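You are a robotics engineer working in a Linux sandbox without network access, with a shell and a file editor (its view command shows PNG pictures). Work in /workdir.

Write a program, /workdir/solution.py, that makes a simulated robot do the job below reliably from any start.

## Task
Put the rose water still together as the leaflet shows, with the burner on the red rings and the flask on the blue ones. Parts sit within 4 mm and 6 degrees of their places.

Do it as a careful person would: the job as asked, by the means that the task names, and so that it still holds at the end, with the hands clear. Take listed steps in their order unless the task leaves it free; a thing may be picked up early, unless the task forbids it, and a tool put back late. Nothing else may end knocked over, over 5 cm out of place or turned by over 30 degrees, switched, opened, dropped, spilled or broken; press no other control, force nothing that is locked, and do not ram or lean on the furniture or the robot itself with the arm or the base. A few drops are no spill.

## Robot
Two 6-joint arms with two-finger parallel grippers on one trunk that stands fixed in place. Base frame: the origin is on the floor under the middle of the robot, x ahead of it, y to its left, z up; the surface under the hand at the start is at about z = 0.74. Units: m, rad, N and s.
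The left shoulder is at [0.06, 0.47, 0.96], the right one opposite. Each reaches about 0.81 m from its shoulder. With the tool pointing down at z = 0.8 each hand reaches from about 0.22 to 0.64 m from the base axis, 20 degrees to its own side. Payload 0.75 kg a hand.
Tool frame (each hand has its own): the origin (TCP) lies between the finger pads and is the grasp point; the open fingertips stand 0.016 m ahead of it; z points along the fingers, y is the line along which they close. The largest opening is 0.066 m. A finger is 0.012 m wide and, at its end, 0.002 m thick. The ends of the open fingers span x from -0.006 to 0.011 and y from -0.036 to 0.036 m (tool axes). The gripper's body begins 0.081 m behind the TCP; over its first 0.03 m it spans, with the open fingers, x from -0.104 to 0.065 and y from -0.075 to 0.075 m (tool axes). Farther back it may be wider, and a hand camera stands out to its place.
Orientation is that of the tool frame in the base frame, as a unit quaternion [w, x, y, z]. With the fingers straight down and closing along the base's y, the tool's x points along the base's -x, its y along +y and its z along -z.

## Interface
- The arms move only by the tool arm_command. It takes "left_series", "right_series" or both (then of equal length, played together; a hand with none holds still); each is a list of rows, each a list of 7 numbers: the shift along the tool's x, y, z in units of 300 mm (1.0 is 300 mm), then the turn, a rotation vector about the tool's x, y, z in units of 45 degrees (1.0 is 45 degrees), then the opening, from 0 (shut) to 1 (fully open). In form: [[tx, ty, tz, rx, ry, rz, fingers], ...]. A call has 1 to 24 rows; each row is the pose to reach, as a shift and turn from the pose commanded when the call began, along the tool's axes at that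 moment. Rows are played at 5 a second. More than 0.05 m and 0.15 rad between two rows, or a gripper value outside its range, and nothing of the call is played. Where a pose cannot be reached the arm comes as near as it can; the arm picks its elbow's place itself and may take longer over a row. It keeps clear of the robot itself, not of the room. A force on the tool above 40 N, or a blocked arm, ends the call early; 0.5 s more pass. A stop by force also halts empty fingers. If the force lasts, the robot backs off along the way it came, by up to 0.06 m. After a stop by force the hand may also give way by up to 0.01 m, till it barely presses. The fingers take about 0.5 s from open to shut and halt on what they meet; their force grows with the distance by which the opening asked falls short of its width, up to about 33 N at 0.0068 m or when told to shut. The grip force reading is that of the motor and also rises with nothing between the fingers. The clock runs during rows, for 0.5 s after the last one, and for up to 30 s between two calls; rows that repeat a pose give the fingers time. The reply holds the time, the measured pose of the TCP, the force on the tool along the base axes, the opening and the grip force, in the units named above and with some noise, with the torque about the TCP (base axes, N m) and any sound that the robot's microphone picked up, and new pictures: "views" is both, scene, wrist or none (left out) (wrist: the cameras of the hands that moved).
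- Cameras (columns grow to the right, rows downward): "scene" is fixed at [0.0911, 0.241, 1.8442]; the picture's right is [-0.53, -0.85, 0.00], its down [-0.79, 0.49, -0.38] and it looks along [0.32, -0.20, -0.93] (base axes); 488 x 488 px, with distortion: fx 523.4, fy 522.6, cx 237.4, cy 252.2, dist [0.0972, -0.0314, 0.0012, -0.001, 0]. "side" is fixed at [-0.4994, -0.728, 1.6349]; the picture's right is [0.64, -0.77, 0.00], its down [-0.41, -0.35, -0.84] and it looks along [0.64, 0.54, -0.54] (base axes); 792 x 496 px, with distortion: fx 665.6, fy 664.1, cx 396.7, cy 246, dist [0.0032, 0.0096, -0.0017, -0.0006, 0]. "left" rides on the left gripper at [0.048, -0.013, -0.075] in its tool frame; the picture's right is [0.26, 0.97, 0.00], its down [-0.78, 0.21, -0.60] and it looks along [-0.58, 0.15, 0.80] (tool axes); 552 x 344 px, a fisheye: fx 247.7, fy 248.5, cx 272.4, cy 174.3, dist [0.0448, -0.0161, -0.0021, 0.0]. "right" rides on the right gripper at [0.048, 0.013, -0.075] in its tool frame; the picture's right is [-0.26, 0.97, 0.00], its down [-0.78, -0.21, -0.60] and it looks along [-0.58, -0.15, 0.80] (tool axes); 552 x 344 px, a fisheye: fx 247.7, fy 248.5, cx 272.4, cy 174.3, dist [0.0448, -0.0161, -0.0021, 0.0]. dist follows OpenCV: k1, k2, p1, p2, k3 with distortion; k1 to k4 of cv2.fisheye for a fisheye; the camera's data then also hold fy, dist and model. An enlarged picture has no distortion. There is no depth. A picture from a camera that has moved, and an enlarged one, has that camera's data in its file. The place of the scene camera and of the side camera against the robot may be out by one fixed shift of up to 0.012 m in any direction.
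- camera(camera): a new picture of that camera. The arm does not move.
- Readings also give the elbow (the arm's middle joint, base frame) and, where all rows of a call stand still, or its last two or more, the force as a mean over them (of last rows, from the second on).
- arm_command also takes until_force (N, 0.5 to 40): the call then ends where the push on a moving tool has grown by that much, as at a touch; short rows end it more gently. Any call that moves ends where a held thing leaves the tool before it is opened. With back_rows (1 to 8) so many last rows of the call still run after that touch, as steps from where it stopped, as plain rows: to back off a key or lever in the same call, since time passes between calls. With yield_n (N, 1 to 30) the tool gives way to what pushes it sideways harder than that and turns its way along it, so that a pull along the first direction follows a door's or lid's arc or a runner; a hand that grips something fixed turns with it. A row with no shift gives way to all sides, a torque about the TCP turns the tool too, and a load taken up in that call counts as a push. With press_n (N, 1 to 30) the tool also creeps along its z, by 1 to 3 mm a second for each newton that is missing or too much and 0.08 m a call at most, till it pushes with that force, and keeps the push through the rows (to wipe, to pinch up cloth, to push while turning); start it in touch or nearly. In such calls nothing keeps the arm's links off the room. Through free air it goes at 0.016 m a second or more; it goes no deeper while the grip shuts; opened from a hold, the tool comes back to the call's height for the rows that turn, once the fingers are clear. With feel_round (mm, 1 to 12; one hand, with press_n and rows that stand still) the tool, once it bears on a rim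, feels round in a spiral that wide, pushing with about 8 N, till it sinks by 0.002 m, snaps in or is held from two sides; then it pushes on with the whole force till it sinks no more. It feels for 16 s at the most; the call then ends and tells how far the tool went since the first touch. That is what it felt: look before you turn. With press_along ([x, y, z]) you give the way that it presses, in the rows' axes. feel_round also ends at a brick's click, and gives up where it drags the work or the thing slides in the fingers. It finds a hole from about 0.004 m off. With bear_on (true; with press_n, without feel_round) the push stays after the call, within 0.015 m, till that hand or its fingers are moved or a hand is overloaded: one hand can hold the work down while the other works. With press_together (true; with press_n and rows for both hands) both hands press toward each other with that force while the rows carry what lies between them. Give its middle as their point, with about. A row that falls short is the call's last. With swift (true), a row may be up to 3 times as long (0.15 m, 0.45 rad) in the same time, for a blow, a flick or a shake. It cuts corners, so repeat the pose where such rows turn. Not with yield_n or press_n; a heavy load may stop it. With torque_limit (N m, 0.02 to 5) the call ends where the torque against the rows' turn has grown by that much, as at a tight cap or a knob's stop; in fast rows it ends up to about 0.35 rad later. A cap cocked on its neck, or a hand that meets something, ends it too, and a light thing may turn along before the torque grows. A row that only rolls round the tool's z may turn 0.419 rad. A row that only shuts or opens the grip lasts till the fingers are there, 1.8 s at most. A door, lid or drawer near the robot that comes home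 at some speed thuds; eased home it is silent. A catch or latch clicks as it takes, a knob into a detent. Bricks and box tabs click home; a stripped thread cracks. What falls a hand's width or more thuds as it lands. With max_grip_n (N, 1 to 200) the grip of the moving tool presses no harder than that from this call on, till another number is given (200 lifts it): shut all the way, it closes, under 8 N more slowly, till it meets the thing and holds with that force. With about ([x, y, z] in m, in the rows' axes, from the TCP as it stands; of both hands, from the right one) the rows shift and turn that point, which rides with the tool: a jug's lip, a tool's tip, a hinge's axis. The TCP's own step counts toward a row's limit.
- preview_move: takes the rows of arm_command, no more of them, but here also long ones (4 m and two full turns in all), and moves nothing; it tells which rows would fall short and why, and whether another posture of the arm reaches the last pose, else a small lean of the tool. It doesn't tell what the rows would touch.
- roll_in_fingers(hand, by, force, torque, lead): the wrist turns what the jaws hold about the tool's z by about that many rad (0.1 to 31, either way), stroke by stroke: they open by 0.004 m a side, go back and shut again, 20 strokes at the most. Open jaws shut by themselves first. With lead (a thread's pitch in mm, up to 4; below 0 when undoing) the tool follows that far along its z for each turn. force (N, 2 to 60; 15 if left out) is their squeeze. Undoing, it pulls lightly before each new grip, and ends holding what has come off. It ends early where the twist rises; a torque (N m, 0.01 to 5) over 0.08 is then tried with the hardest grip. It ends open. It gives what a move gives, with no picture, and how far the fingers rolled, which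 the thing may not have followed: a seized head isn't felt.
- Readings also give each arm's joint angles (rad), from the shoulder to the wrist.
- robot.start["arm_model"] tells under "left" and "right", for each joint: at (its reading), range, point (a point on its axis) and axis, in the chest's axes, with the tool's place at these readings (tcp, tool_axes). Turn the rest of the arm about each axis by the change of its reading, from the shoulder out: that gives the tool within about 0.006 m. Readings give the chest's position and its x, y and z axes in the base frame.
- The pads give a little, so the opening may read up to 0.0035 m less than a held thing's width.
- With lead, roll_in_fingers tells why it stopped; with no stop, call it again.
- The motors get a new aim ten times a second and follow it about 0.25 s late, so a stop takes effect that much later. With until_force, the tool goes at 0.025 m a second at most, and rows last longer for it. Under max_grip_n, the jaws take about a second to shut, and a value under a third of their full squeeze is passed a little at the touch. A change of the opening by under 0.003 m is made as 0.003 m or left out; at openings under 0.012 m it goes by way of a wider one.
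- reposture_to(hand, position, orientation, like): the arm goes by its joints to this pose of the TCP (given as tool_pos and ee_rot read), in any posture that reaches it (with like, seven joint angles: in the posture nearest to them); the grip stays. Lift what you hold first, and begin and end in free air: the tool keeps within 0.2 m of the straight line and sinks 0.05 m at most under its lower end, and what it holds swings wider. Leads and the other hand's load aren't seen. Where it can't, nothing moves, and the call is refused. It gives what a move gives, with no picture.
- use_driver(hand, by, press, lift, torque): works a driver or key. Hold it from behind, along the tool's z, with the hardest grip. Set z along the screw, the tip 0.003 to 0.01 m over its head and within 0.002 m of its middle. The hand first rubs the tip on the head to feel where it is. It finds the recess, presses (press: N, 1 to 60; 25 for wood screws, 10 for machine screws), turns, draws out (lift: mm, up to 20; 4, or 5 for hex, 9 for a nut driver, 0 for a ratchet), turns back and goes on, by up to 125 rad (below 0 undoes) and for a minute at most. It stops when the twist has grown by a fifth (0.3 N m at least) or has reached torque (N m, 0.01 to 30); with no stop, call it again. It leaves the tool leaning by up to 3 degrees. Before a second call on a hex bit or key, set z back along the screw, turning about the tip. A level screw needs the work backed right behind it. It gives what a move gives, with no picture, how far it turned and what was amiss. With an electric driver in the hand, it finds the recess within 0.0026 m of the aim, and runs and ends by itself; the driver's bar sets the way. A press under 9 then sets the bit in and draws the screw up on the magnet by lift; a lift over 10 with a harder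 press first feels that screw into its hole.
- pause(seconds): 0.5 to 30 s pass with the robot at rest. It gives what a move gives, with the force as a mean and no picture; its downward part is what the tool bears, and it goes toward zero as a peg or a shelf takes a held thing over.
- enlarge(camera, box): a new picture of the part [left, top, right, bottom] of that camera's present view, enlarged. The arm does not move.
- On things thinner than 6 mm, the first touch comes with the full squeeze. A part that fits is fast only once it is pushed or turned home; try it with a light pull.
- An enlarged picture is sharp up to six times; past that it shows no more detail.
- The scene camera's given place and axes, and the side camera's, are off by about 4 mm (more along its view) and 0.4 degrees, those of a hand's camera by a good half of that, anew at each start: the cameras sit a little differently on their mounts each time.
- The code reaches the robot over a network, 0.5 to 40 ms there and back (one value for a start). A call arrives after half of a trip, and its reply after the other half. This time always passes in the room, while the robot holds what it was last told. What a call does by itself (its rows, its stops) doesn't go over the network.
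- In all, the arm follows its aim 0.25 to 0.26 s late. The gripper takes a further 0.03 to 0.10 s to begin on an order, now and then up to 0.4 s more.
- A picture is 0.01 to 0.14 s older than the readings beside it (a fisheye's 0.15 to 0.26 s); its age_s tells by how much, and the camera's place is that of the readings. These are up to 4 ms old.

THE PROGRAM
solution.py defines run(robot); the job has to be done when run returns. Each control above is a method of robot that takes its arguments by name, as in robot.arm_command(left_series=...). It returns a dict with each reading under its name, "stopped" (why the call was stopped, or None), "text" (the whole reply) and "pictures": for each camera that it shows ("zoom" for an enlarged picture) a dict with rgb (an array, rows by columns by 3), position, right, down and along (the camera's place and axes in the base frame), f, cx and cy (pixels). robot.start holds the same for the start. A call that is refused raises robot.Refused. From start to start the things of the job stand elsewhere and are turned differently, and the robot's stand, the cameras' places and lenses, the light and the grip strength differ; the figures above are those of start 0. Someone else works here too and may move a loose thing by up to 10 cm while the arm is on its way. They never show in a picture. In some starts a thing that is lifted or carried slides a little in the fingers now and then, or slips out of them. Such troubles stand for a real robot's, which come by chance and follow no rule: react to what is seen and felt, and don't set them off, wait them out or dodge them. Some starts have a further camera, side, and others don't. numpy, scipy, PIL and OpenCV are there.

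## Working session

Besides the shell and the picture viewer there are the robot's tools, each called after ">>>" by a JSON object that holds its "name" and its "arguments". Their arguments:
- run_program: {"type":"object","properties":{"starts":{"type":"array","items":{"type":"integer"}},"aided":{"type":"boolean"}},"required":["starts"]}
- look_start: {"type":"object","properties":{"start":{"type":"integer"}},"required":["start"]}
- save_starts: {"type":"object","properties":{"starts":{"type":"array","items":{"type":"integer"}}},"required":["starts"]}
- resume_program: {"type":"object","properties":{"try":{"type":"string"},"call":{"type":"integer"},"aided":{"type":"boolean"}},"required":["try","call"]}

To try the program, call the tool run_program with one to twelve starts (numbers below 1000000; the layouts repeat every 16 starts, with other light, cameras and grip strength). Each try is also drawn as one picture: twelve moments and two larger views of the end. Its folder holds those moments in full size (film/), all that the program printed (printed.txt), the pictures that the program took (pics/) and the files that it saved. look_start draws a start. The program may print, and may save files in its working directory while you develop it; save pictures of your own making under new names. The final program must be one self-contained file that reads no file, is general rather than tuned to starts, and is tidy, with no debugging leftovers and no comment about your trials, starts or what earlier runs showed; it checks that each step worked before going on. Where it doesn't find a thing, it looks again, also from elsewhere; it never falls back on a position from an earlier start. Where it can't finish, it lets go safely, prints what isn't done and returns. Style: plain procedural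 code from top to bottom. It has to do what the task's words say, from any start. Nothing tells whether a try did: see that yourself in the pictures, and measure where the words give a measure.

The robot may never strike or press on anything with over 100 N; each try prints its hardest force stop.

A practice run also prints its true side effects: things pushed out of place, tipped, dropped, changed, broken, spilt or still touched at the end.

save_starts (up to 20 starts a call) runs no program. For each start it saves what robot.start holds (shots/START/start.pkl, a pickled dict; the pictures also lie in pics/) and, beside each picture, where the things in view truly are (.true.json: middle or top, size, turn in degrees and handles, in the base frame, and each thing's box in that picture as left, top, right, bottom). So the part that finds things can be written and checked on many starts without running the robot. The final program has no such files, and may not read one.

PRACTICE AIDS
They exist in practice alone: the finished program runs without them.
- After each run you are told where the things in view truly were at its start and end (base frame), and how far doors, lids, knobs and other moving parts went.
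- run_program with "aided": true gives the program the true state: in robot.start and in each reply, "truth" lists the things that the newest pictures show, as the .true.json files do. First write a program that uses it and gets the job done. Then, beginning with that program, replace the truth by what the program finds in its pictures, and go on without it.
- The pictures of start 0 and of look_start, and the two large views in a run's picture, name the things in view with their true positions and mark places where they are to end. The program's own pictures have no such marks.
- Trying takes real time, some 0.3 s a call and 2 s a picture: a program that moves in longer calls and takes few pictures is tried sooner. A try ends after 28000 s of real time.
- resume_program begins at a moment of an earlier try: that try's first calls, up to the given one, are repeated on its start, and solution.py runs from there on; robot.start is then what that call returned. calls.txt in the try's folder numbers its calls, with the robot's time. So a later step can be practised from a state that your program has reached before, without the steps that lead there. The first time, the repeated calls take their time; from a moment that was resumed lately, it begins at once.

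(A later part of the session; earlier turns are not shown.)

>>> {"name": "run_program", "arguments": {"starts": [218,219,220,221,222,223,5002,70003,810004,999009]}}

```text
start 218: the program ran to its end; ended at 950 s after 664 calls; force stops 0; side effects: none; picture: runs/034_start218/film.png
truly, at the start (base frame, m): still base middle [0.536, 0.052, 0.751], turned 28.0 degrees; spirit burner middle [0.424, 0.262, 0.767], turned -92.0 degrees; wick holder middle [0.494, 0.44, 0.765], turned 88.0 degrees; stove ring middle [0.398, 0.42, 0.783], turned 33.0 degrees; copper boiler middle [0.634, 0.399, 0.782], turned 155.0 degrees; brass column middle [0.508, 0.345, 0.776], turned -92.0 degrees; petal basket middle [0.519, 0.255, 0.777], turned -92.0 degrees; onion dome middle [0.624, 0.249, 0.779], turned -53.0 degrees; blue flask middle [0.415, -0.146, 0.775], turned 155.0 degrees; small funnel middle [0.438, -0.237, 0.769], turned -90.0 degrees; tripod middle [0.662, -0.37, 0.795], turned 100.0 degrees; cooling bucket middle [0.543, -0.17, 0.785], turned -90.0 degrees; cooling coil middle [0.512, -0.325, 0.801], turned 6.0 degrees; swan neck pipe middle [0.65, -0.219, 0.797], turned -90.0 degrees; thermometer middle [0.387, -0.334, 0.754], turned -121.0 degrees; boiler board middle [0.533, 0.349, 0.752], turned -92.0 degrees
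truly, at the end (base frame, m): still base middle [0.479, -0.013, 0.751], turned 24.0 degrees; spirit burner middle [0.422, -0.039, 0.773], turned 152.0 degrees; wick holder middle [0.422, -0.039, 0.793], turned -69.0 degrees; stove ring middle [0.421, -0.039, 0.789], turned -139.0 degrees; copper boiler middle [0.421, -0.039, 0.847], turned 102.0 degrees; brass column middle [0.42, -0.039, 0.896], turned 157.0 degrees; petal basket middle [0.421, -0.039, 0.909], turned -166.0 degrees; onion dome middle [0.421, -0.039, 0.943], turned -100.0 degrees; blue flask middle [0.544, 0.015, 0.781], turned 144.0 degrees; small funnel middle [0.545, 0.015, 0.811], turned 43.0 degrees; tripod middle [0.543, 0.015, 0.801], turned 144.0 degrees; cooling bucket middle [0.543, 0.014, 0.875], turned -30.0 degrees; cooling coil middle [0.544, 0.015, 0.884], turned -29.0 degrees; swan neck pipe middle [0.483, -0.012, 0.967], turned 23.0 degrees; thermometer middle [0.422, -0.039, 1.01], turned -64.0 degrees
The still is put together.

start 219: the program ran to its end; ended at 664 s after 503 calls; force stops 0; side effects: none; picture: runs/034_start219/film.png
truly, at the start (base frame, m): still base middle [0.454, 0.044, 0.751], turned -93.0 degrees; spirit burner middle [0.333, 0.268, 0.767], turned -89.0 degrees; wick holder middle [0.53, 0.332, 0.765], turned -64.0 degrees; stove ring middle [0.343, 0.459, 0.783], turned -58.0 degrees; copper boiler middle [0.601, 0.438, 0.778], turned 10.0 degrees; brass column middle [0.411, 0.357, 0.776], turned -89.0 degrees; petal basket middle [0.428, 0.268, 0.777], turned -89.0 degrees; onion dome middle [0.509, 0.271, 0.779], turned 1.0 degrees; blue flask middle [0.326, -0.16, 0.775], turned 85.0 degrees; small funnel middle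 [0.335, -0.066, 0.757], turned -6.0 degrees; tripod middle [0.46, -0.378, 0.795], turned 164.0 degrees; cooling bucket middle [0.411, -0.17, 0.785], turned -88.0 degrees; cooling coil middle [0.403, -0.27, 0.803], turned -88.0 degrees; swan neck pipe middle [0.519, -0.216, 0.797], turned -88.0 degrees; thermometer middle [0.552, -0.373, 0.764], turned -80.0 degrees; boiler board middle [0.436, 0.363, 0.752], turned -89.0 degrees
truly, at the end (base frame, m): still base middle [0.454, 0.044, 0.751], turned -93.0 degrees; spirit burner middle [0.457, 0.108, 0.773], turned 139.0 degrees; wick holder middle [0.457, 0.107, 0.793], turned -90.0 degrees; stove ring middle [0.458, 0.108, 0.789], turned 25.0 degrees; copper boiler middle [0.457, 0.108, 0.847], turned -32.0 degrees; brass column middle [0.458, 0.107, 0.896], turned 129.0 degrees; petal basket middle [0.458, 0.107, 0.909], turned -100.0 degrees; onion dome middle [0.457, 0.107, 0.943], turned -10.0 degrees; blue flask middle [0.45, -0.026, 0.781], turned 167.0 degrees; small funnel middle [0.449, -0.026, 0.811], turned 0.0 degrees; tripod middle [0.449, -0.027, 0.801], turned 146.0 degrees; cooling bucket middle [0.448, -0.027, 0.875], turned -76.0 degrees; cooling coil middle [0.449, -0.027, 0.884], turned -160.0 degrees; swan neck pipe middle [0.453, 0.04, 0.967], turned -93.0 degrees; thermometer middle [0.458, 0.107, 1.01], turned -106.0 degrees; cooler board middle [0.408, -0.262, 0.771], turned -88.0 degrees
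The still is put together.

start 220: the program ran to its end; ended at 829 s after 626 calls; force stops 0; side effects: none; picture: runs/034_start220/film.png
truly, at the start (base frame, m): still base middle [0.513, 0.042, 0.751], turned -98.0 degrees; spirit burner middle [0.352, 0.259, 0.767], turned 66.0 degrees; wick holder middle [0.331, 0.319, 0.755], turned -165.0 degrees; stove ring middle [0.435, 0.455, 0.783], turned 49.0 degrees; copper boiler middle [0.621, 0.494, 0.779], turned -86.0 degrees; brass column middle [0.463, 0.333, 0.776], turned -90.0 degrees; petal basket middle [0.452, 0.233, 0.777], turned 67.0 degrees; onion dome middle [0.545, 0.308, 0.779], turned -49.0 degrees; blue flask middle [0.383, -0.103, 0.769], turned -4.0 degrees; small funnel middle [0.364, -0.197, 0.767], turned -35.0 degrees; tripod middle [0.553, -0.354, 0.795], turned -90.0 degrees; cooling bucket middle [0.517, -0.171, 0.785], turned -157.0 degrees; cooling coil middle [0.44, -0.311, 0.801], turned -78.0 degrees; swan neck pipe middle [0.6, -0.219, 0.797], turned -90.0 degrees; thermometer middle [0.648, -0.329, 0.754], turned -23.0 degrees; boiler board middle [0.488, 0.338, 0.752], turned -90.0 degrees
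truly, at the end (base frame, m): still base middle [0.479, 0.029, 0.751], turned -88.0 degrees; spirit burner middle [0.477, 0.094, 0.773], turned 164.0 degrees; wick holder middle [0.478, 0.094, 0.793], turned -73.0 degrees; stove ring middle [0.477, 0.093, 0.789], turned -12.0 degrees; copper boiler middle [0.476, 0.092, 0.847], turned -161.0 degrees; brass column middle [0.476, 0.092, 0.896], turned -106.0 degrees; petal basket middle [0.477, 0.091, 0.909], turned 60.0 degrees; onion dome middle [0.476, 0.092, 0.943], turned -73.0 degrees; blue flask middle [0.482, -0.041, 0.781], turned -37.0 degrees; small funnel middle [0.482, -0.041, 0.811], turned -123.0 degrees; tripod middle [0.483, -0.04, 0.801], turned -88.0 degrees; cooling bucket middle [0.484, -0.04, 0.875], turned -149.0 degrees; cooling coil middle [0.484, -0.04, 0.884], turned -133.0 degrees; swan neck pipe middle [0.48, 0.026, 0.967], turned -87.0 degrees; thermometer middle [0.477, 0.093, 1.01], turned -22.0 degrees
The still is put together.

start 221: the program ran to its end; ended at 1159 s after 741 calls; force stops 0; side effects: none; picture: runs/034_start221/film.png
truly, at the start (base frame, m): still base middle [0.522, 0.039, 0.751], turned 74.0 degrees; spirit burner middle [0.382, 0.25, 0.765], turned -117.0 degrees; wick holder middle [0.66, 0.3, 0.765], turned 1.0 degrees; stove ring middle [0.38, 0.376, 0.781], turned -78.0 degrees; copper boiler middle [0.577, 0.439, 0.782], turned 78.0 degrees; brass column middle [0.513, 0.333, 0.776], turned -90.0 degrees; petal basket middle [0.472, 0.255, 0.777], turned 139.0 degrees; onion dome middle [0.6, 0.263, 0.779], turned 96.0 degrees; blue flask middle [0.39, -0.159, 0.775], turned -124.0 degrees; small funnel middle [0.4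, -0.225, 0.767], turned -70.0 degrees; tripod middle [0.449, -0.4, 0.795], turned 123.0 degrees; cooling bucket middle [0.56, -0.189, 0.785], turned -25.0 degrees; cooling coil middle [0.572, -0.311, 0.801], turned -41.0 degrees; swan neck pipe middle [0.643, -0.238, 0.797], turned -92.0 degrees; thermometer middle [0.407, -0.301, 0.764], turned -109.0 degrees; boiler board middle [0.538, 0.338, 0.752], turned -90.0 degrees
truly, at the end (base frame, m): still base middle [0.43, 0.032, 0.751], turned 99.0 degrees; spirit burner middle [0.44, -0.031, 0.773], turned 35.0 degrees; wick holder middle [0.439, -0.032, 0.793], turned -31.0 degrees; stove ring middle [0.439, -0.032, 0.789], turned 11.0 degrees; copper boiler middle [0.438, -0.031, 0.847], turned 37.0 degrees; brass column middle [0.439, -0.031, 0.896], turned 164.0 degrees; petal basket middle [0.439, -0.032, 0.909], turned 48.0 degrees; onion dome middle [0.439, -0.032, 0.943], turned 32.0 degrees; blue flask middle [0.418, 0.101, 0.781], turned -66.0 degrees; small funnel middle [0.418, 0.101, 0.811], turned -171.0 degrees; tripod middle [0.417, 0.1, 0.801], turned 99.0 degrees; cooling bucket middle [0.418, 0.099, 0.875], turned 35.0 degrees; cooling coil middle [0.418, 0.1, 0.884], turned 53.0 degrees; swan neck pipe middle [0.428, 0.033, 0.967], turned 99.0 degrees; thermometer middle [0.439, -0.033, 1.01], turned 5.0 degrees
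Looking again, as there is no way to take the pipe.
Looking again, as there is no way to take the pipe.
The still is put together.

start 222: the program ran to its end; ended at 943 s after 629 calls; force stops 0; side effects: none; picture: runs/034_start222/film.png
truly, at the start (base frame, m): still base middle [0.455, 0.098, 0.751], turned 176.0 degrees; spirit burner middle [0.325, 0.262, 0.767], turned 30.0 degrees; wick holder middle [0.464, 0.298, 0.765], turned -21.0 degrees; stove ring middle [0.294, 0.421, 0.783], turned 45.0 degrees; copper boiler middle [0.604, 0.44, 0.778], turned 120.0 degrees; brass column middle [0.406, 0.46, 0.776], turned -130.0 degrees; petal basket middle [0.468, 0.364, 0.777], turned 97.0 degrees; onion dome middle [0.464, 0.232, 0.779], turned -123.0 degrees; blue flask middle [0.436, -0.168, 0.775], turned -122.0 degrees; small funnel middle [0.33, -0.214, 0.767], turned -24.0 degrees; tripod middle [0.53, -0.368, 0.795], turned -160.0 degrees; cooling bucket middle [0.335, -0.051, 0.775], turned -168.0 degrees; cooling coil middle [0.454, -0.257, 0.801], turned 167.0 degrees; swan neck pipe middle [0.543, -0.22, 0.797], turned -87.0 degrees; thermometer middle [0.283, -0.334, 0.754], turned -62.0 degrees; boiler board middle [0.438, 0.338, 0.752], turned -90.0 degrees
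truly, at the end (base frame, m): still base middle [0.428, 0.076, 0.751], turned 169.0 degrees; stove ring middle [0.492, 0.064, 0.789], turned 134.0 degrees; copper boiler middle [0.492, 0.064, 0.847], turned 74.0 degrees; brass column middle [0.492, 0.064, 0.896], turned 81.0 degrees; petal basket middle [0.493, 0.064, 0.909], turned -10.0 degrees; onion dome middle [0.492, 0.065, 0.943], turned -73.0 degrees; blue flask middle [0.36, 0.09, 0.781], turned -38.0 degrees; small funnel middle [0.359, 0.09, 0.811], turned 93.0 degrees; tripod middle [0.36, 0.089, 0.801], turned -71.0 degrees; cooling bucket middle [0.36, 0.089, 0.875], turned -166.0 degrees; cooling coil middle [0.36, 0.089, 0.884], turned 116.0 degrees; swan neck pipe middle [0.427, 0.077, 0.967], turned 170.0 degrees; thermometer middle [0.493, 0.065, 1.01], turned 83.0 degrees
Looking again, as stopped in row 6 (right hand): the held thing left the tool; the commanded pose is now the measured one.
The still is put together.

start 223: the program ran to its end; ended at 1006 s after 698 calls; force stops 0; side effects: none; picture: runs/034_start223/film.png
truly, at the start (base frame, m): still base middle [0.535, 0.032, 0.751], turned -88.0 degrees; spirit burner middle [0.515, 0.337, 0.767], turned -90.0 degrees; wick holder middle [0.564, 0.334, 0.765], turned 79.0 degrees; stove ring middle [0.341, 0.472, 0.779], turned -10.0 degrees; copper boiler middle [0.649, 0.429, 0.779], turned -163.0 degrees; brass column middle [0.458, 0.471, 0.776], turned 159.0 degrees; petal basket middle [0.367, 0.358, 0.777], turned 35.0 degrees; onion dome middle [0.516, 0.234, 0.779], turned 68.0 degrees; blue flask middle [0.36, -0.132, 0.775], turned 60.0 degrees; small funnel middle [0.339, -0.058,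 0.757], turned 167.0 degrees; tripod middle [0.568, -0.373, 0.795], turned -8.0 degrees; cooling bucket middle [0.526, -0.171, 0.785], turned 170.0 degrees; cooling coil middle [0.413, -0.309, 0.801], turned -97.0 degrees; swan neck pipe middle [0.594, -0.241, 0.797], turned -94.0 degrees; thermometer middle [0.43, -0.374, 0.764], turned 70.0 degrees; boiler board middle [0.488, 0.338, 0.752], turned -90.0 degrees
truly, at the end (base frame, m): still base middle [0.478, 0.033, 0.751], turned -73.0 degrees; spirit burner middle [0.459, 0.095, 0.773], turned -115.0 degrees; wick holder middle [0.459, 0.095, 0.793], turned 43.0 degrees; stove ring middle [0.459, 0.095, 0.789], turned -165.0 degrees; copper boiler middle [0.459, 0.094, 0.847], turned 163.0 degrees; brass column middle [0.459, 0.095, 0.896], turned 108.0 degrees; petal basket middle [0.458, 0.095, 0.909], turned -35.0 degrees; onion dome middle [0.458, 0.094, 0.943], turned 56.0 degrees; blue flask middle [0.499, -0.034, 0.781], turned -5.0 degrees; small funnel middle [0.498, -0.033, 0.811], turned 165.0 degrees; tripod middle [0.498, -0.034, 0.801], turned 47.0 degrees; cooling bucket middle [0.498, -0.035, 0.875], turned -179.0 degrees; cooling coil middle [0.498, -0.035, 0.884], turned 16.0 degrees; swan neck pipe middle [0.478, 0.03, 0.967], turned -73.0 degrees; thermometer middle [0.458, 0.094, 1.01], turned -155.0 degrees
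Looking again, as the burner is not seen where it should be.
Looking again, as stopped in row 5 (left hand): the held thing left the tool; the commanded pose is now the measured one.
The still is put together.

start 5002: the program ran to its end; ended at 1155 s after 792 calls; force stops 1, the hardest at 40 N; side effects: none; picture: runs/034_start5002/film.png
truly, at the start (base frame, m): still base middle [0.536, 0.052, 0.751], turned 28.0 degrees; spirit burner middle [0.424, 0.261, 0.767], turned -92.0 degrees; wick holder middle [0.494, 0.44, 0.765], turned 88.0 degrees; stove ring middle [0.398, 0.42, 0.783], turned 33.0 degrees; copper boiler middle [0.634, 0.398, 0.782], turned 155.0 degrees; brass column middle [0.508, 0.345, 0.776], turned -92.0 degrees; petal basket middle [0.519, 0.254, 0.777], turned -92.0 degrees; onion dome middle [0.624, 0.249, 0.779], turned -53.0 degrees; blue flask middle [0.415, -0.146, 0.775], turned 155.0 degrees; small funnel middle [0.438, -0.237, 0.769], turned -90.0 degrees; tripod middle [0.662, -0.371, 0.795], turned 100.0 degrees; cooling bucket middle [0.543, -0.17, 0.785], turned -90.0 degrees; cooling coil middle [0.512, -0.325, 0.801], turned 6.0 degrees; swan neck pipe middle [0.65, -0.219, 0.797], turned -90.0 degrees; thermometer middle [0.387, -0.334, 0.754], turned -121.0 degrees; cooler board middle [0.538, -0.262, 0.771], turned -90.0 degrees
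truly, at the end (base frame, m): still base middle [0.489, 0.0, 0.751], turned 28.0 degrees; spirit burner middle [0.432, -0.029, 0.773], turned 163.0 degrees; wick holder middle [0.432, -0.029, 0.793], turned -62.0 degrees; stove ring middle [0.433, -0.029, 0.789], turned -144.0 degrees; copper boiler middle [0.433, -0.029, 0.847], turned 112.0 degrees; brass column middle [0.434, -0.029, 0.896], turned 159.0 degrees; petal basket middle [0.434, -0.029, 0.909], turned -169.0 degrees; onion dome middle [0.433, -0.03, 0.943], turned -69.0 degrees; blue flask middle [0.551, 0.033, 0.781], turned 103.0 degrees; small funnel middle [0.552, 0.033, 0.811], turned 9.0 degrees; tripod middle [0.551, 0.032, 0.801], turned 147.0 degrees; cooling bucket middle [0.55, 0.032, 0.875], turned -46.0 degrees; cooling coil middle [0.55, 0.033, 0.884], turned -31.0 degrees; swan neck pipe middle [0.492, 0.001, 0.968], turned 28.0 degrees; thermometer middle [0.433, -0.03, 1.01], turned -64.0 degrees
Looking again, as stopped in row 7 (left hand): the held thing left the tool; the commanded pose is now the measured one.
Looking again, as the right hand cannot reach.
Looking again, as stopped in row 3 (right hand): the force on the tool passed its limit at 40 N (the readings are from after the stop); the commanded pose is now the measured one.
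The still is put together.

start 70003: the program ran to its end; ended at 848 s after 602 calls; force stops 0; side effects: none; picture: runs/034_start70003/film.png
truly, at the start (base frame, m): still base middle [0.539, 0.043, 0.751], turned -91.0 degrees; spirit burner middle [0.384, 0.254, 0.767], turned -91.0 degrees; wick holder middle [0.329, 0.247, 0.755], turned -7.0 degrees; stove ring middle [0.402, 0.466, 0.783], turned -151.0 degrees; copper boiler middle [0.559, 0.477, 0.782], turned 140.0 degrees; brass column middle [0.574, 0.361, 0.776], turned 6.0 degrees; petal basket middle [0.462, 0.322, 0.777], turned -174.0 degrees; onion dome middle [0.579, 0.277, 0.779], turned -91.0 degrees; blue flask middle [0.361, -0.155, 0.775], turned -11.0 degrees; small funnel middle [0.335, -0.237, 0.757], turned 133.0 degrees; tripod middle [0.476, -0.278, 0.795], turned -10.0 degrees; cooling bucket middle [0.366, -0.058, 0.775], turned -148.0 degrees; cooling coil middle [0.384, -0.476, 0.771], turned 1.0 degrees; swan neck pipe middle [0.6, -0.219, 0.797], turned -90.0 degrees; thermometer middle [0.706, -0.313, 0.755], turned 33.0 degrees; boiler board middle [0.49, 0.344, 0.752], turned -91.0 degrees
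truly, at the end (base frame, m): still base middle [0.461, 0.037, 0.751], turned -81.0 degrees; spirit burner middle [0.45, 0.101, 0.773], turned -99.0 degrees; wick holder middle [0.45, 0.1, 0.793], turned 101.0 degrees; stove ring middle [0.45, 0.1, 0.789], turned -89.0 degrees; copper boiler middle [0.45, 0.099, 0.847], turned 93.0 degrees; brass column middle [0.45, 0.099, 0.896], turned -24.0 degrees; petal basket middle [0.45, 0.098, 0.909], turned 171.0 degrees; onion dome middle [0.45, 0.1, 0.943], turned -105.0 degrees; blue flask middle [0.472, -0.032, 0.781], turned 74.0 degrees; tripod middle [0.471, -0.032, 0.801], turned 39.0 degrees; cooling bucket middle [0.471, -0.032, 0.875], turned -157.0 degrees; cooling coil middle [0.471, -0.031, 0.884], turned 120.0 degrees; swan neck pipe middle [0.461, 0.034, 0.967], turned -81.0 degrees; thermometer middle [0.45, 0.101, 1.01], turned 134.0 degrees
Looking again, as there is no way to take the thermometer.
The still is put together.

start 810004: the program ran to its end; ended at 907 s after 638 calls; force stops 0; side effects: none; picture: runs/034_start810004/film.png
truly, at the start (base frame, m): still base middle [0.426, 0.039, 0.751], turned 13.0 degrees; spirit burner middle [0.335, 0.233, 0.767], turned 145.0 degrees; wick holder middle [0.388, 0.48, 0.755], turned -79.0 degrees; stove ring middle [0.337, 0.413, 0.783], turned -92.0 degrees; copper boiler middle [0.533, 0.394, 0.782], turned 2.0 degrees; brass column middle [0.394, 0.326, 0.776], turned -92.0 degrees; petal basket middle [0.406, 0.236, 0.777], turned -92.0 degrees; onion dome middle [0.531, 0.254, 0.779], turned 98.0 degrees; blue flask middle [0.243, -0.147, 0.76], turned 96.0 degrees; small funnel middle [0.372, -0.228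, 0.767], turned -96.0 degrees; tripod middle [0.508, -0.349, 0.795], turned -89.0 degrees; cooling bucket middle [0.407, -0.15, 0.785], turned 93.0 degrees; cooling coil middle [0.283, -0.378, 0.791], turned 176.0 degrees; swan neck pipe middle [0.553, -0.213, 0.797], turned -89.0 degrees; thermometer middle [0.41, -0.351, 0.764], turned -87.0 degrees; boiler board middle [0.42, 0.331, 0.752], turned -92.0 degrees
truly, at the end (base frame, m): still base middle [0.411, 0.014, 0.751], turned 8.0 degrees; spirit burner middle [0.347, 0.006, 0.773], turned 126.0 degrees; wick holder middle [0.347, 0.006, 0.793], turned -38.0 degrees; stove ring middle [0.347, 0.005, 0.789], turned 121.0 degrees; copper boiler middle [0.348, 0.006, 0.847], turned -53.0 degrees; brass column middle [0.348, 0.006, 0.896], turned -134.0 degrees; petal basket middle [0.348, 0.005, 0.909], turned -118.0 degrees; onion dome middle [0.348, 0.007, 0.943], turned 56.0 degrees; blue flask middle [0.48, 0.023, 0.781], turned 127.0 degrees; small funnel middle [0.48, 0.024, 0.811], turned -140.0 degrees; tripod middle [0.48, 0.023, 0.801], turned -112.0 degrees; cooling bucket middle [0.48, 0.022, 0.875], turned 41.0 degrees; cooling coil middle [0.481, 0.022, 0.884], turned 111.0 degrees; swan neck pipe middle [0.414, 0.015, 0.967], turned 7.0 degrees; thermometer middle [0.347, 0.006, 1.01], turned -150.0 degrees
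The still is put together.

start 999009: the program ran to its end; ended at 833 s after 605 calls; force stops 0; side effects: none; picture: runs/034_start999009/film.png
truly, at the start (base frame, m): still base middle [0.437, 0.058, 0.751], turned -90.0 degrees; spirit burner middle [0.303, 0.273, 0.767], turned -81.0 degrees; wick holder middle [0.28, 0.47, 0.755], turned 53.0 degrees; stove ring middle [0.352, 0.445, 0.783], turned -95.0 degrees; copper boiler middle [0.544, 0.424, 0.782], turned 129.0 degrees; brass column middle [0.363, 0.349, 0.776], turned 116.0 degrees; petal basket middle [0.412, 0.264, 0.777], turned -95.0 degrees; onion dome middle [0.514, 0.285, 0.779], turned -95.0 degrees; blue flask middle [0.245, -0.183, 0.759], turned 82.0 degrees; small funnel middle [0.331, -0.103, 0.757], turned 112.0 degrees; tripod middle [0.503, -0.354, 0.795], turned -90.0 degrees; cooling bucket middle [0.458, -0.153, 0.785], turned 123.0 degrees; cooling coil middle [0.39, -0.276, 0.801], turned 123.0 degrees; swan neck pipe middle [0.55, -0.219, 0.797], turned -90.0 degrees; thermometer middle [0.388, -0.39, 0.764], turned -140.0 degrees; boiler board middle [0.43, 0.358, 0.752], turned -95.0 degrees
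truly, at the end (base frame, m): still base middle [0.437, 0.058, 0.751], turned -90.0 degrees; spirit burner middle [0.436, 0.122, 0.773], turned 46.0 degrees; wick holder middle [0.436, 0.122, 0.793], turned 26.0 degrees; stove ring middle [0.436, 0.122, 0.789], turned -16.0 degrees; copper boiler middle [0.436, 0.122, 0.847], turned 86.0 degrees; brass column middle [0.437, 0.122, 0.896], turned 89.0 degrees; petal basket middle [0.437, 0.122, 0.909], turned -105.0 degrees; onion dome middle [0.437, 0.123, 0.943], turned -110.0 degrees; blue flask middle [0.437, -0.011, 0.781], turned -17.0 degrees; small funnel middle [0.437, -0.01, 0.811], turned 171.0 degrees; tripod middle [0.437, -0.011, 0.801], turned -90.0 degrees; cooling bucket middle [0.437, -0.011, 0.875], turned 142.0 degrees; cooling coil middle [0.437, -0.01, 0.884], turned -115.0 degrees; swan neck pipe middle [0.438, 0.057, 0.967], turned -90.0 degrees; thermometer middle [0.437, 0.124, 1.01], turned 0.0 degrees
Looking again, as the flask cannot be seated as it is held.
The still is put together.
```

```bash
cd /workdir; cmp solution.py dev/solution_033.py && echo same; cat dev/fin2.py; ls; ls -d */034* 2>/dev/null | head -20; cat dev/t56.py
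```

```text
same
import numpy as np
R={208:(-85,"483 29;477 93;477 93;477 94;477 94;476 94;475 94;476 93;489 -40;-;489 -41;489 -41;489 -41;483 26;476 93"),
209:(-90,"437 58;438 121;437 121;437 123;437 122;437 121;437 120;437 121;436 -11;437 -11;437 -12;436 -12;437 -12;437 55;438 121"),
210:(-173,"451 -23;514 -15;513 -15;515 -16;515 -16;516 -16;517 -16;515 -15;381 -30;381 -31;383 -31;382 -31;383 -32;449 -23;515 -14"),
211:(-81,"462 37;451 100;452 100;451 101;450 100;450 100;450 100;451 100;472 -32;472 -33;473 -32;472 -32;473 -32;462 35;451 101"),
212:(9,"410 13;347 3;-;347 4;346 4;346 4;346 3;347 3;479 23;480 23;480 23;479 22;479 23;414 13;348 3"),
213:(-95,"467 31;472 95;473 95;472 95;472 94;473 94;473 94;473 94;462 -38;462 -38;461 -39;460 -39;460 -39;466 28;473 94"),
214:(173,"398 43;461 34;461 34;461 35;461 35;461 35;461 35;461 35;328 51;329 52;329 51;330 52;329 52;396 43;463 34"),
215:(-54,"446 78;409 130;408 130;409 130;408 130;409 130;409 130;409 130;487 22;487 22;487 21;487 20;488 20;448 75;409 129"),
216:(-90,"478 51;480 115;479 115;478 116;478 115;477 115;478 115;478 116;477 -18;-;478 -19;478 -18;478 -18;478 49;478 117"),
217:(-162,"390 77;451 98;452 97;451 99;451 99;451 99;451 99;451 99;324 56;325 56;324 55;325 55;325 55;389 77;452 98")}
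X=[-64]*7+[70]*5+[3,-64]
for s,(a,t) in R.items():
    p=t.split(';'); b=np.array(p[0].split(),float); d=np.array([np.cos(np.radians(a)),np.sin(np.radians(a))])
    print(s,' '.join('  - ' if q=='-' else '%4.1f'%np.linalg.norm(np.array(q.split(),float)-b-x*d) for q,x in zip(p[1:],X)))
__pycache__
build.sh
dev
mont.py
pics
runs
shots
solution.py
src
start0
v
runs/034_start218
runs/034_start219
runs/034_start220
runs/034_start221
runs/034_start222
runs/034_start223
runs/034_start5002
runs/034_start70003
runs/034_start810004
runs/034_start999009
import glob,os,cv2,sys,numpy as np
def pics(d): return sorted(glob.glob(d+'/pics/*_zoom.png'),key=lambda f:int(os.path.basename(f).split('_')[0]))
ims=[]
for a in sys.argv[3:]:
    r,s,k=a.split(':'); P=pics('runs/%s_start%s'%(r,s))
    for i in k.split(','):
        f=P[int(i)]; im=cv2.resize(cv2.imread(f),(int(sys.argv[2]),)*2,interpolation=cv2.INTER_AREA)[::-1,::-1].copy()
        cv2.putText(im,'%s %s'%(s,os.path.basename(f)[:-9]),(3,14),0,.5,(0,255,255)); ims.append(im)
c=int(sys.argv[1]); ims+=[ims[0]*0]*(-len(ims)%c)
cv2.imwrite('v/b.png',np.vstack([np.hstack(ims[i:i+c]) for i in range(0,len(ims),c)]))
```

```bash
cd /workdir; ls runs/034_start222 runs/034_start222/film; for s in 222 70003; do echo == $s; cat runs/034_start$s/printed.txt; ls runs/034_start$s/pics/*_zoom.png | wc -l; done
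```

```text
runs/034_start222:
calls.txt
film
film.png
pics
printed.txt
solution.py

runs/034_start222/film:
00_0s.png
01_57s.png
02_101s.png
03_132s.png
04_177s.png
05_224s.png
06_310s.png
07_385s.png
08_476s.png
09_594s.png
10_831s.png
11_943s.png
== 222
Looking again, as stopped in row 6 (right hand): the held thing left the tool; the commanded pose is now the measured one.
The still is put together.
272
== 70003
Looking again, as there is no way to take the thermometer.
The still is put together.
269
```

```bash
cd /workdir; sed -n 1,140p solution.py
```

```text
"""Puts the rose water still together in the order of its leaflet.

Every part has a shape model.  The models' edges are fitted to the pictures, and one Kalman
filter keeps the poses of the parts, the cameras and the hands.  Each part is then picked,
lined up over its seat by sight, set down and checked before the next one is begun.
Lengths are in metres, except in the shape tables, which are in millimetres.
"""
import collections
import contextlib
import functools
import itertools

import cv2
import numpy as np
from scipy.linalg import block_diag
from scipy.spatial import ConvexHull, KDTree
from scipy.spatial.transform import Rotation

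MM = 0.001
DEG = np.pi / 180
UP = np.array([0.0, 0.0, 1.0])
TABLE = 0.74
HANDS = ("left", "right")


# ---------------------------------------------------------------- poses (4 x 4 matrices)

def norm(v):
    return np.sqrt(np.sum(np.square(v), axis=-1))


def unit(v):
    return v / np.maximum(norm(v), 1e-12)[..., None]


def turn(vector):
    return cv2.Rodrigues(np.asarray(vector, float))[0]


def turn_vector(rotation):
    return Rotation.from_matrix(rotation).as_rotvec()


def about(axis, angle):
    """Rotation matrices about the x (0), y (1) or z (2) axis, for one angle or many."""
    i, j = (axis + 1) % 3, (axis + 2) % 3
    out = np.zeros(np.shape(angle) + (3, 3))
    out[..., axis, axis] = 1
    out[..., i, i] = out[..., j, j] = np.cos(angle)
    out[..., j, i] = np.sin(angle)
    out[..., i, j] = -out[..., j, i]
    return out


def angle_between(a, b):
    return np.arccos(np.clip(np.sum(a * b, axis=-1), -1, 1))


def swing(a, b):
    """The shortest rotation that takes the direction a to the direction b."""
    return turn(unit(np.cross(a, b) + [1e-10, 0, 0]) * angle_between(a, b))


def wrap(angle):
    return (angle + np.pi) % (2 * np.pi) - np.pi


def pose(position=(0, 0, 0), rotation=np.eye(3)):
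    many = np.broadcast_shapes(np.shape(position)[:-1], np.shape(rotation)[:-2])
    out = np.zeros(many + (4, 4))
    out[..., :3, :3], out[..., :3, 3], out[..., 3, 3] = rotation, position, 1
    return out


def inverse(t):
    back = np.swapaxes(t[..., :3, :3], -1, -2)
    return pose(-(back @ t[..., :3, 3:])[..., 0], back)


def apply(t, points):
    moved = points @ np.swapaxes(t[..., :3, :3], -1, -2)
    return moved + (t[..., None, :3, 3] if np.ndim(points) > 1 else t[..., :3, 3])


def shifted(t, shift):
    return pose(t[..., :3, 3] + shift, t[..., :3, :3])


def nudged(t, step):
    return pose(t[:3, 3] + step[:3], turn(step[3:]) @ t[:3, :3])


def difference(a, b):
    """The step for which nudged(b, step) is a."""
    return np.r_[a[:3, 3] - b[:3, 3], turn_vector(a[:3, :3] @ b[:3, :3].T)]


def heading(v):
    return np.arctan2(v[..., 1], v[..., 0])


# ---------------------------------------------------------------- solids and their edges
# A cone row is: foot (3), axis (3), length, both radii, weight (0 if it faces inward).
# A crease row is: point (3), tangent (3), the normals of its two faces (6), length, convex.

def lathe(profile, at=(0, 0, 0)):
    """A solid of revolution; the profile (radius, height) runs out, up, in and down."""
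    points, at = np.array(profile, float) * MM, np.array(at) * MM
    steps = np.roll(points, -1, axis=0) - points
    normals = unit(np.c_[steps[:, 1], -steps[:, 0]])
    cones, creases = [], []
    for i, ((r, z), (dr, dz)) in enumerate(zip(points, steps)):
        if r > 0 or dr > 0:
            axis = UP if dz >= 0 else -UP
            cones.append([*(at + z * UP), *axis, max(abs(dz), 1e-5), r, r + dr, dz > 1e-4])
        if r > 0:
            count = int(16 + 1700 * r)
            angles = (np.arange(count) + 0.37 * i) * 2 * np.pi / count
            out = np.c_[np.cos(angles), np.sin(angles), np.zeros(count)]
            faces = [out * n[0] + UP * n[1] for n in (normals[i - 1], normals[i])]
            facts = [2 * np.pi * r / count, normals[i - 1] @ steps[i] < 0]
            creases.append(np.hstack([at + r * out + z * UP, np.cross(UP, out), *faces,
                                      np.tile(facts, (count, 1))]))
    return {"cones": cones, "creases": creases, "lathes": [(at, points)]}


def tube(path, radius, weight=1):
    """A round tube along a path of corners; weight tells how much its edges count."""
    path, r = np.array(path, float) * MM, radius * MM
    cones = [[*a, *unit(b - a), norm(b - a), r, r, weight] for a, b in zip(path, path[1:])]
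    return {"cones": cones, "rods": cones}


def block(corners, spacing=8):
    """The convex hull of some corners."""
    hull = ConvexHull(np.array(corners, float) * MM)
    creases = []
    for i, neighbours in enumerate(hull.neighbors):
        for k, j in enumerate(neighbours):
            first, second = hull.equations[[i, j], :3]
```

```bash
cd /workdir; python dev/t56.py 6 260 034:70003:-12,-10,-8,-6,-5,-3 034:222:20,26,32,38,44,50 034:222:54,58,62,66,70,74; ls runs/034_start222/pics | head -20; tail -5 runs/034_start222/calls.txt | cut -c1-300
```

```text
000_left.json
000_left.png
000_right.json
000_right.png
000_scene.json
000_scene.png
000_side.json
000_side.png
006_zoom.json
006_zoom.png
007_zoom.json
007_zoom.png
008_zoom.json
008_zoom.png
009_zoom.json
009_zoom.png
010_zoom.json
010_zoom.png
011_zoom.json
011_zoom.png
625 933.0 s pause
626 937.3 s arm_command
627 938.0 s reposture_to
628 942.3 s arm_command
629 943.0 s reposture_to
```

View /workdir/v/b.png

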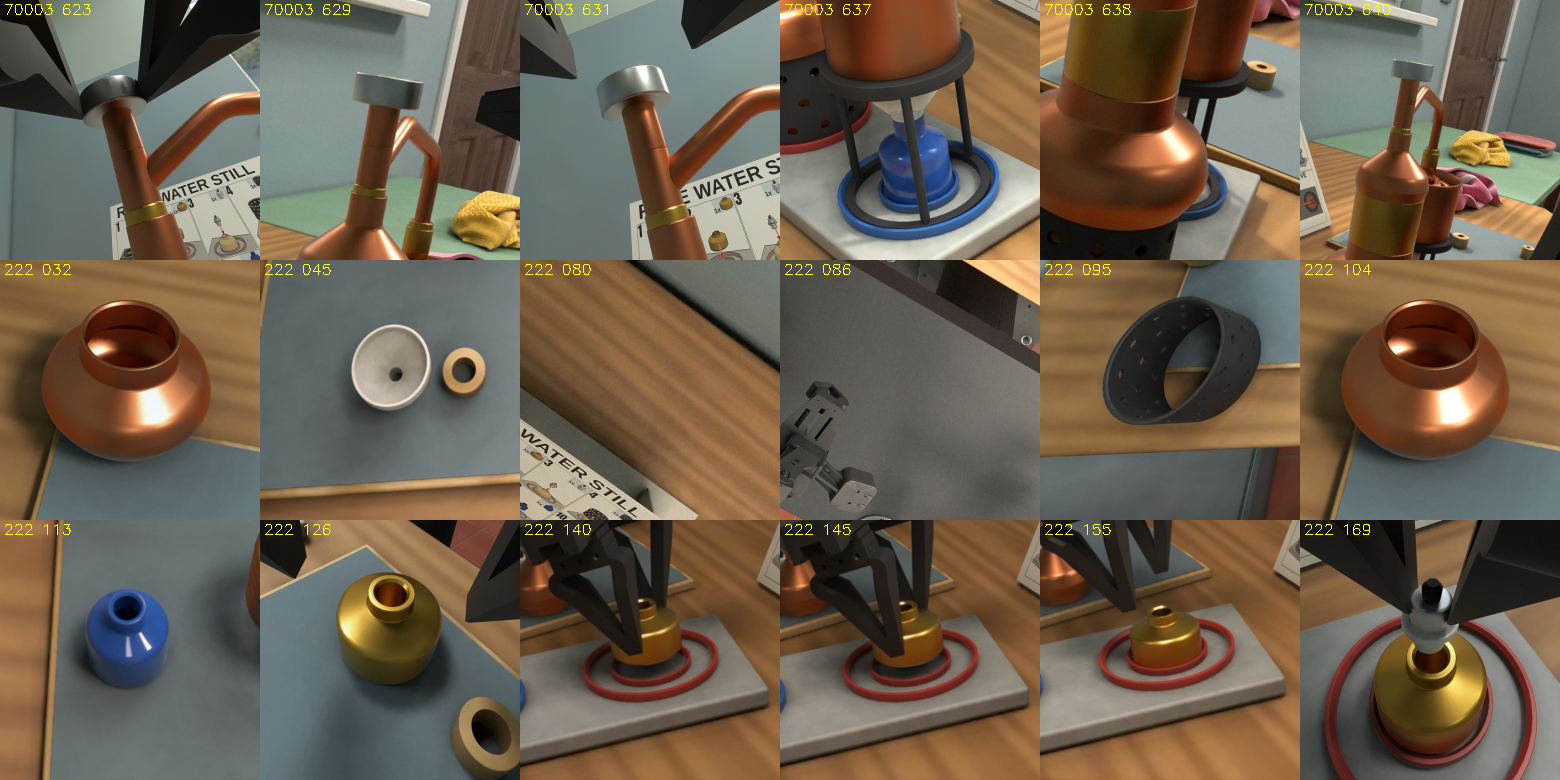

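```bash
cd /workdir; python dev/t56.py 6 260 034:222:78,79,80,81,82,83,84,86,88,90,92,94,96,98,100,102,104,106
```

```text
(no output)
```

View /workdir/v/b.png

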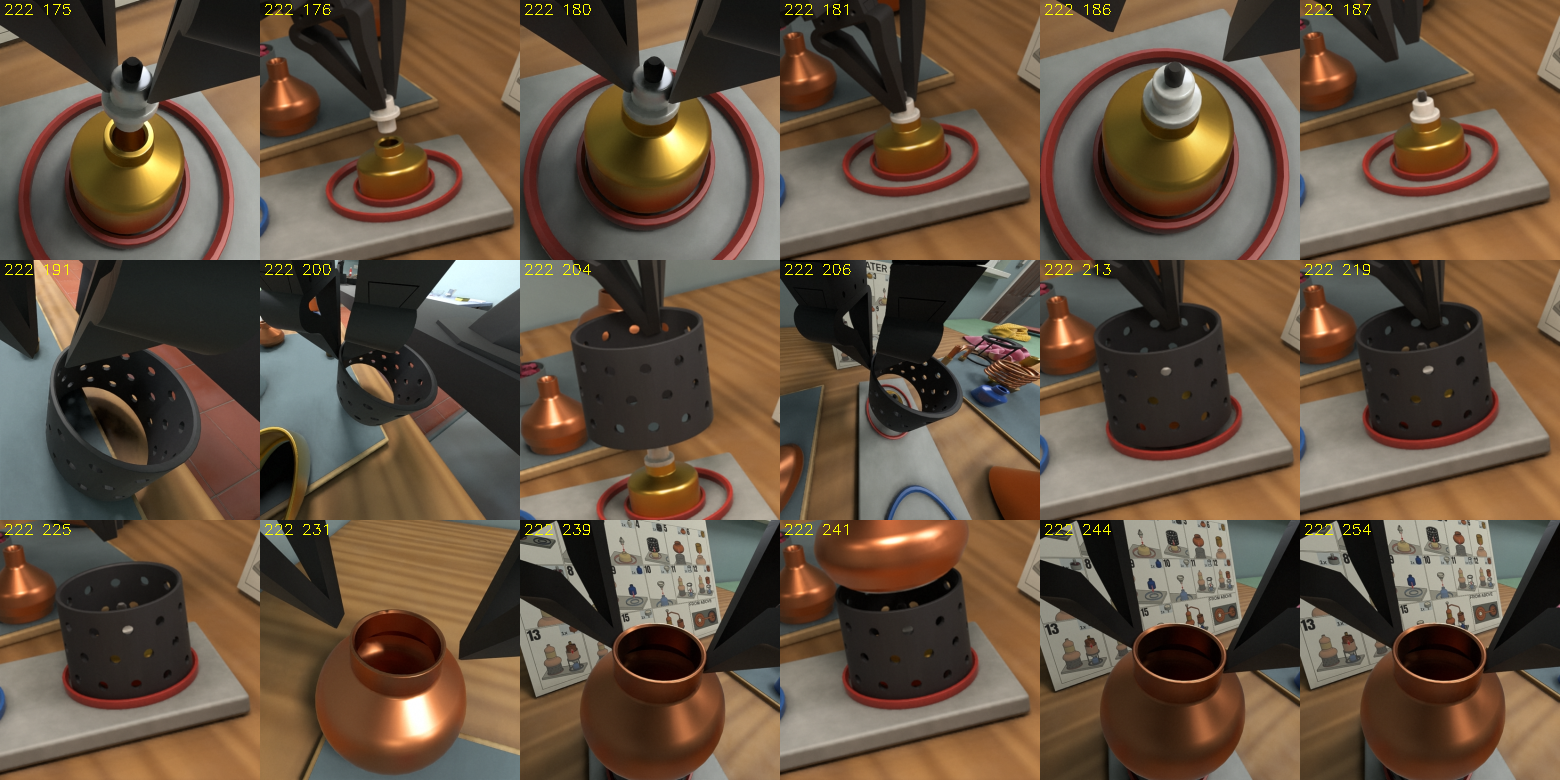

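```bash
cd /workdir; for s in 218 219 220 221 222 223 5002 70003 810004 999009; do echo == $s; cat runs/034_start$s/printed.txt; done; python -c "
from PIL import Image; print(Image.open('runs/034_start5002/film.png').size)"
```

```text
== 218
The still is put together.
== 219
The still is put together.
== 220
The still is put together.
== 221
Looking again, as there is no way to take the pipe.
Looking again, as there is no way to take the pipe.
The still is put together.
== 222
Looking again, as stopped in row 6 (right hand): the held thing left the tool; the commanded pose is now the measured one.
The still is put together.
== 223
Looking again, as the burner is not seen where it should be.
Looking again, as stopped in row 5 (left hand): the held thing left the tool; the commanded pose is now the measured one.
The still is put together.
== 5002
Looking again, as stopped in row 7 (left hand): the held thing left the tool; the commanded pose is now the measured one.
Looking again, as the right hand cannot reach.
Looking again, as stopped in row 3 (right hand): the force on the tool passed its limit at 40 N (the readings are from after the stop); the commanded pose is now the measured one.
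The still is put together.
== 70003
Looking again, as there is no way to take the thermometer.
The still is put together.
== 810004
The still is put together.
== 999009
Looking again, as the flask cannot be seated as it is held.
The still is put together.
(1280, 1000)
```

View /workdir/runs/034_start5002/film.png

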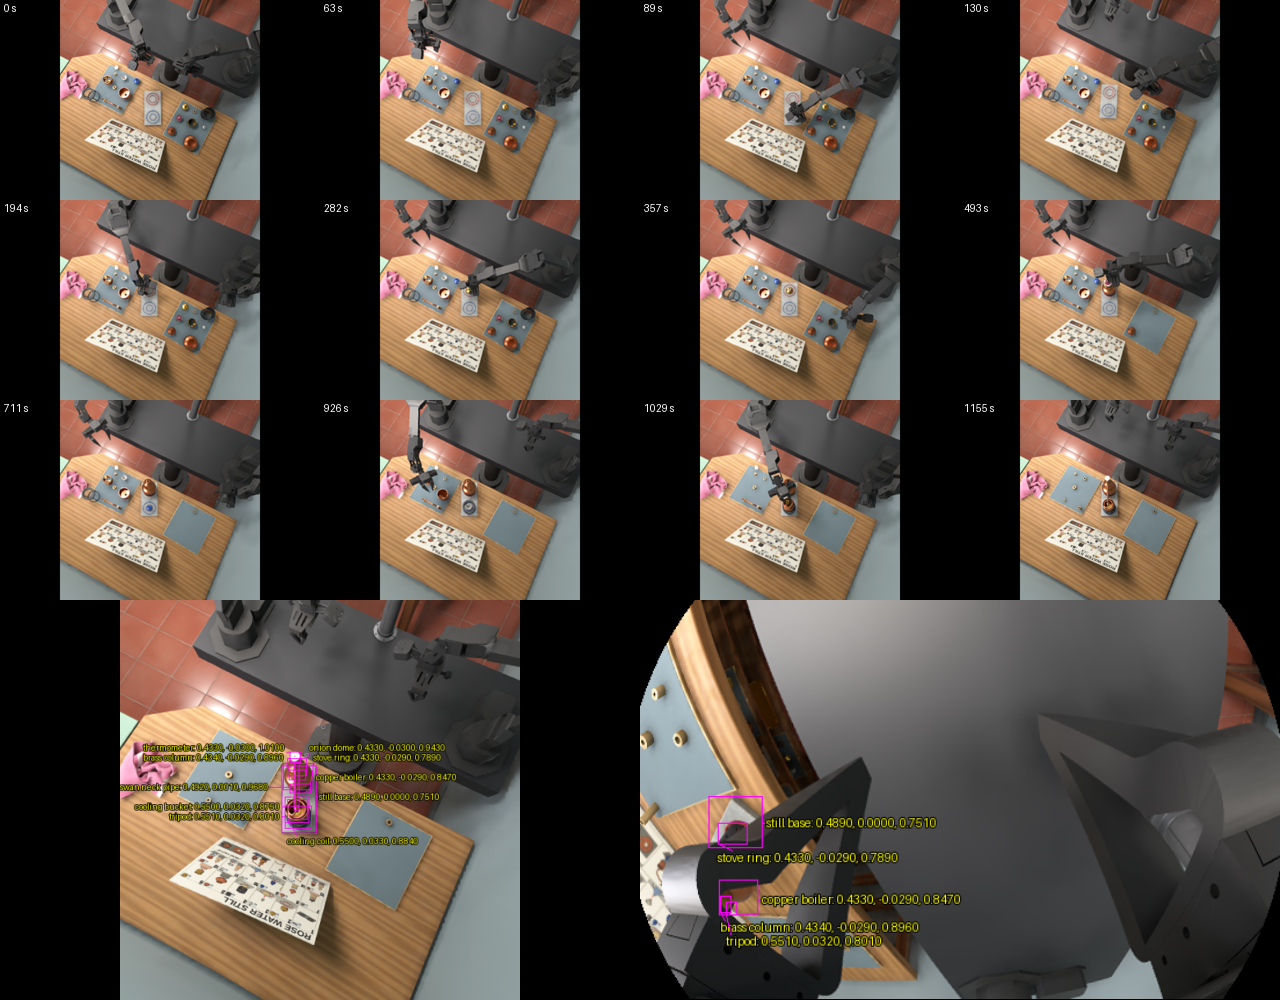

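```bash
cd /workdir; ls runs | sed 's/.*start//' | sort -n | uniq | tr '\n' ' '; echo; ls shots | sort -n | tr '\n' ' '
```

```text
0 1 2 3 4 5 6 7 8 9 10 11 12 13 14 15 96 97 98 99 100 101 103 105 106 108 109 112 113 114 115 117 119 121 122 124 125 128 129 130 131 132 133 134 135 136 137 138 139 140 141 142 143 145 146 148 149 150 151 152 153 154 155 157 161 162 163 164 172 174 175 178 181 185 186 195 199 200 208 209 210 211 212 213 214 215 216 217 218 219 220 221 222 223 5002 70003 810004 999009 
0 1 2 3 4 5 6 7 8 9 10 11 12 13 14 15 16 17 18 19 35 51 1003 2005 30007 400009 500010 999999 
```

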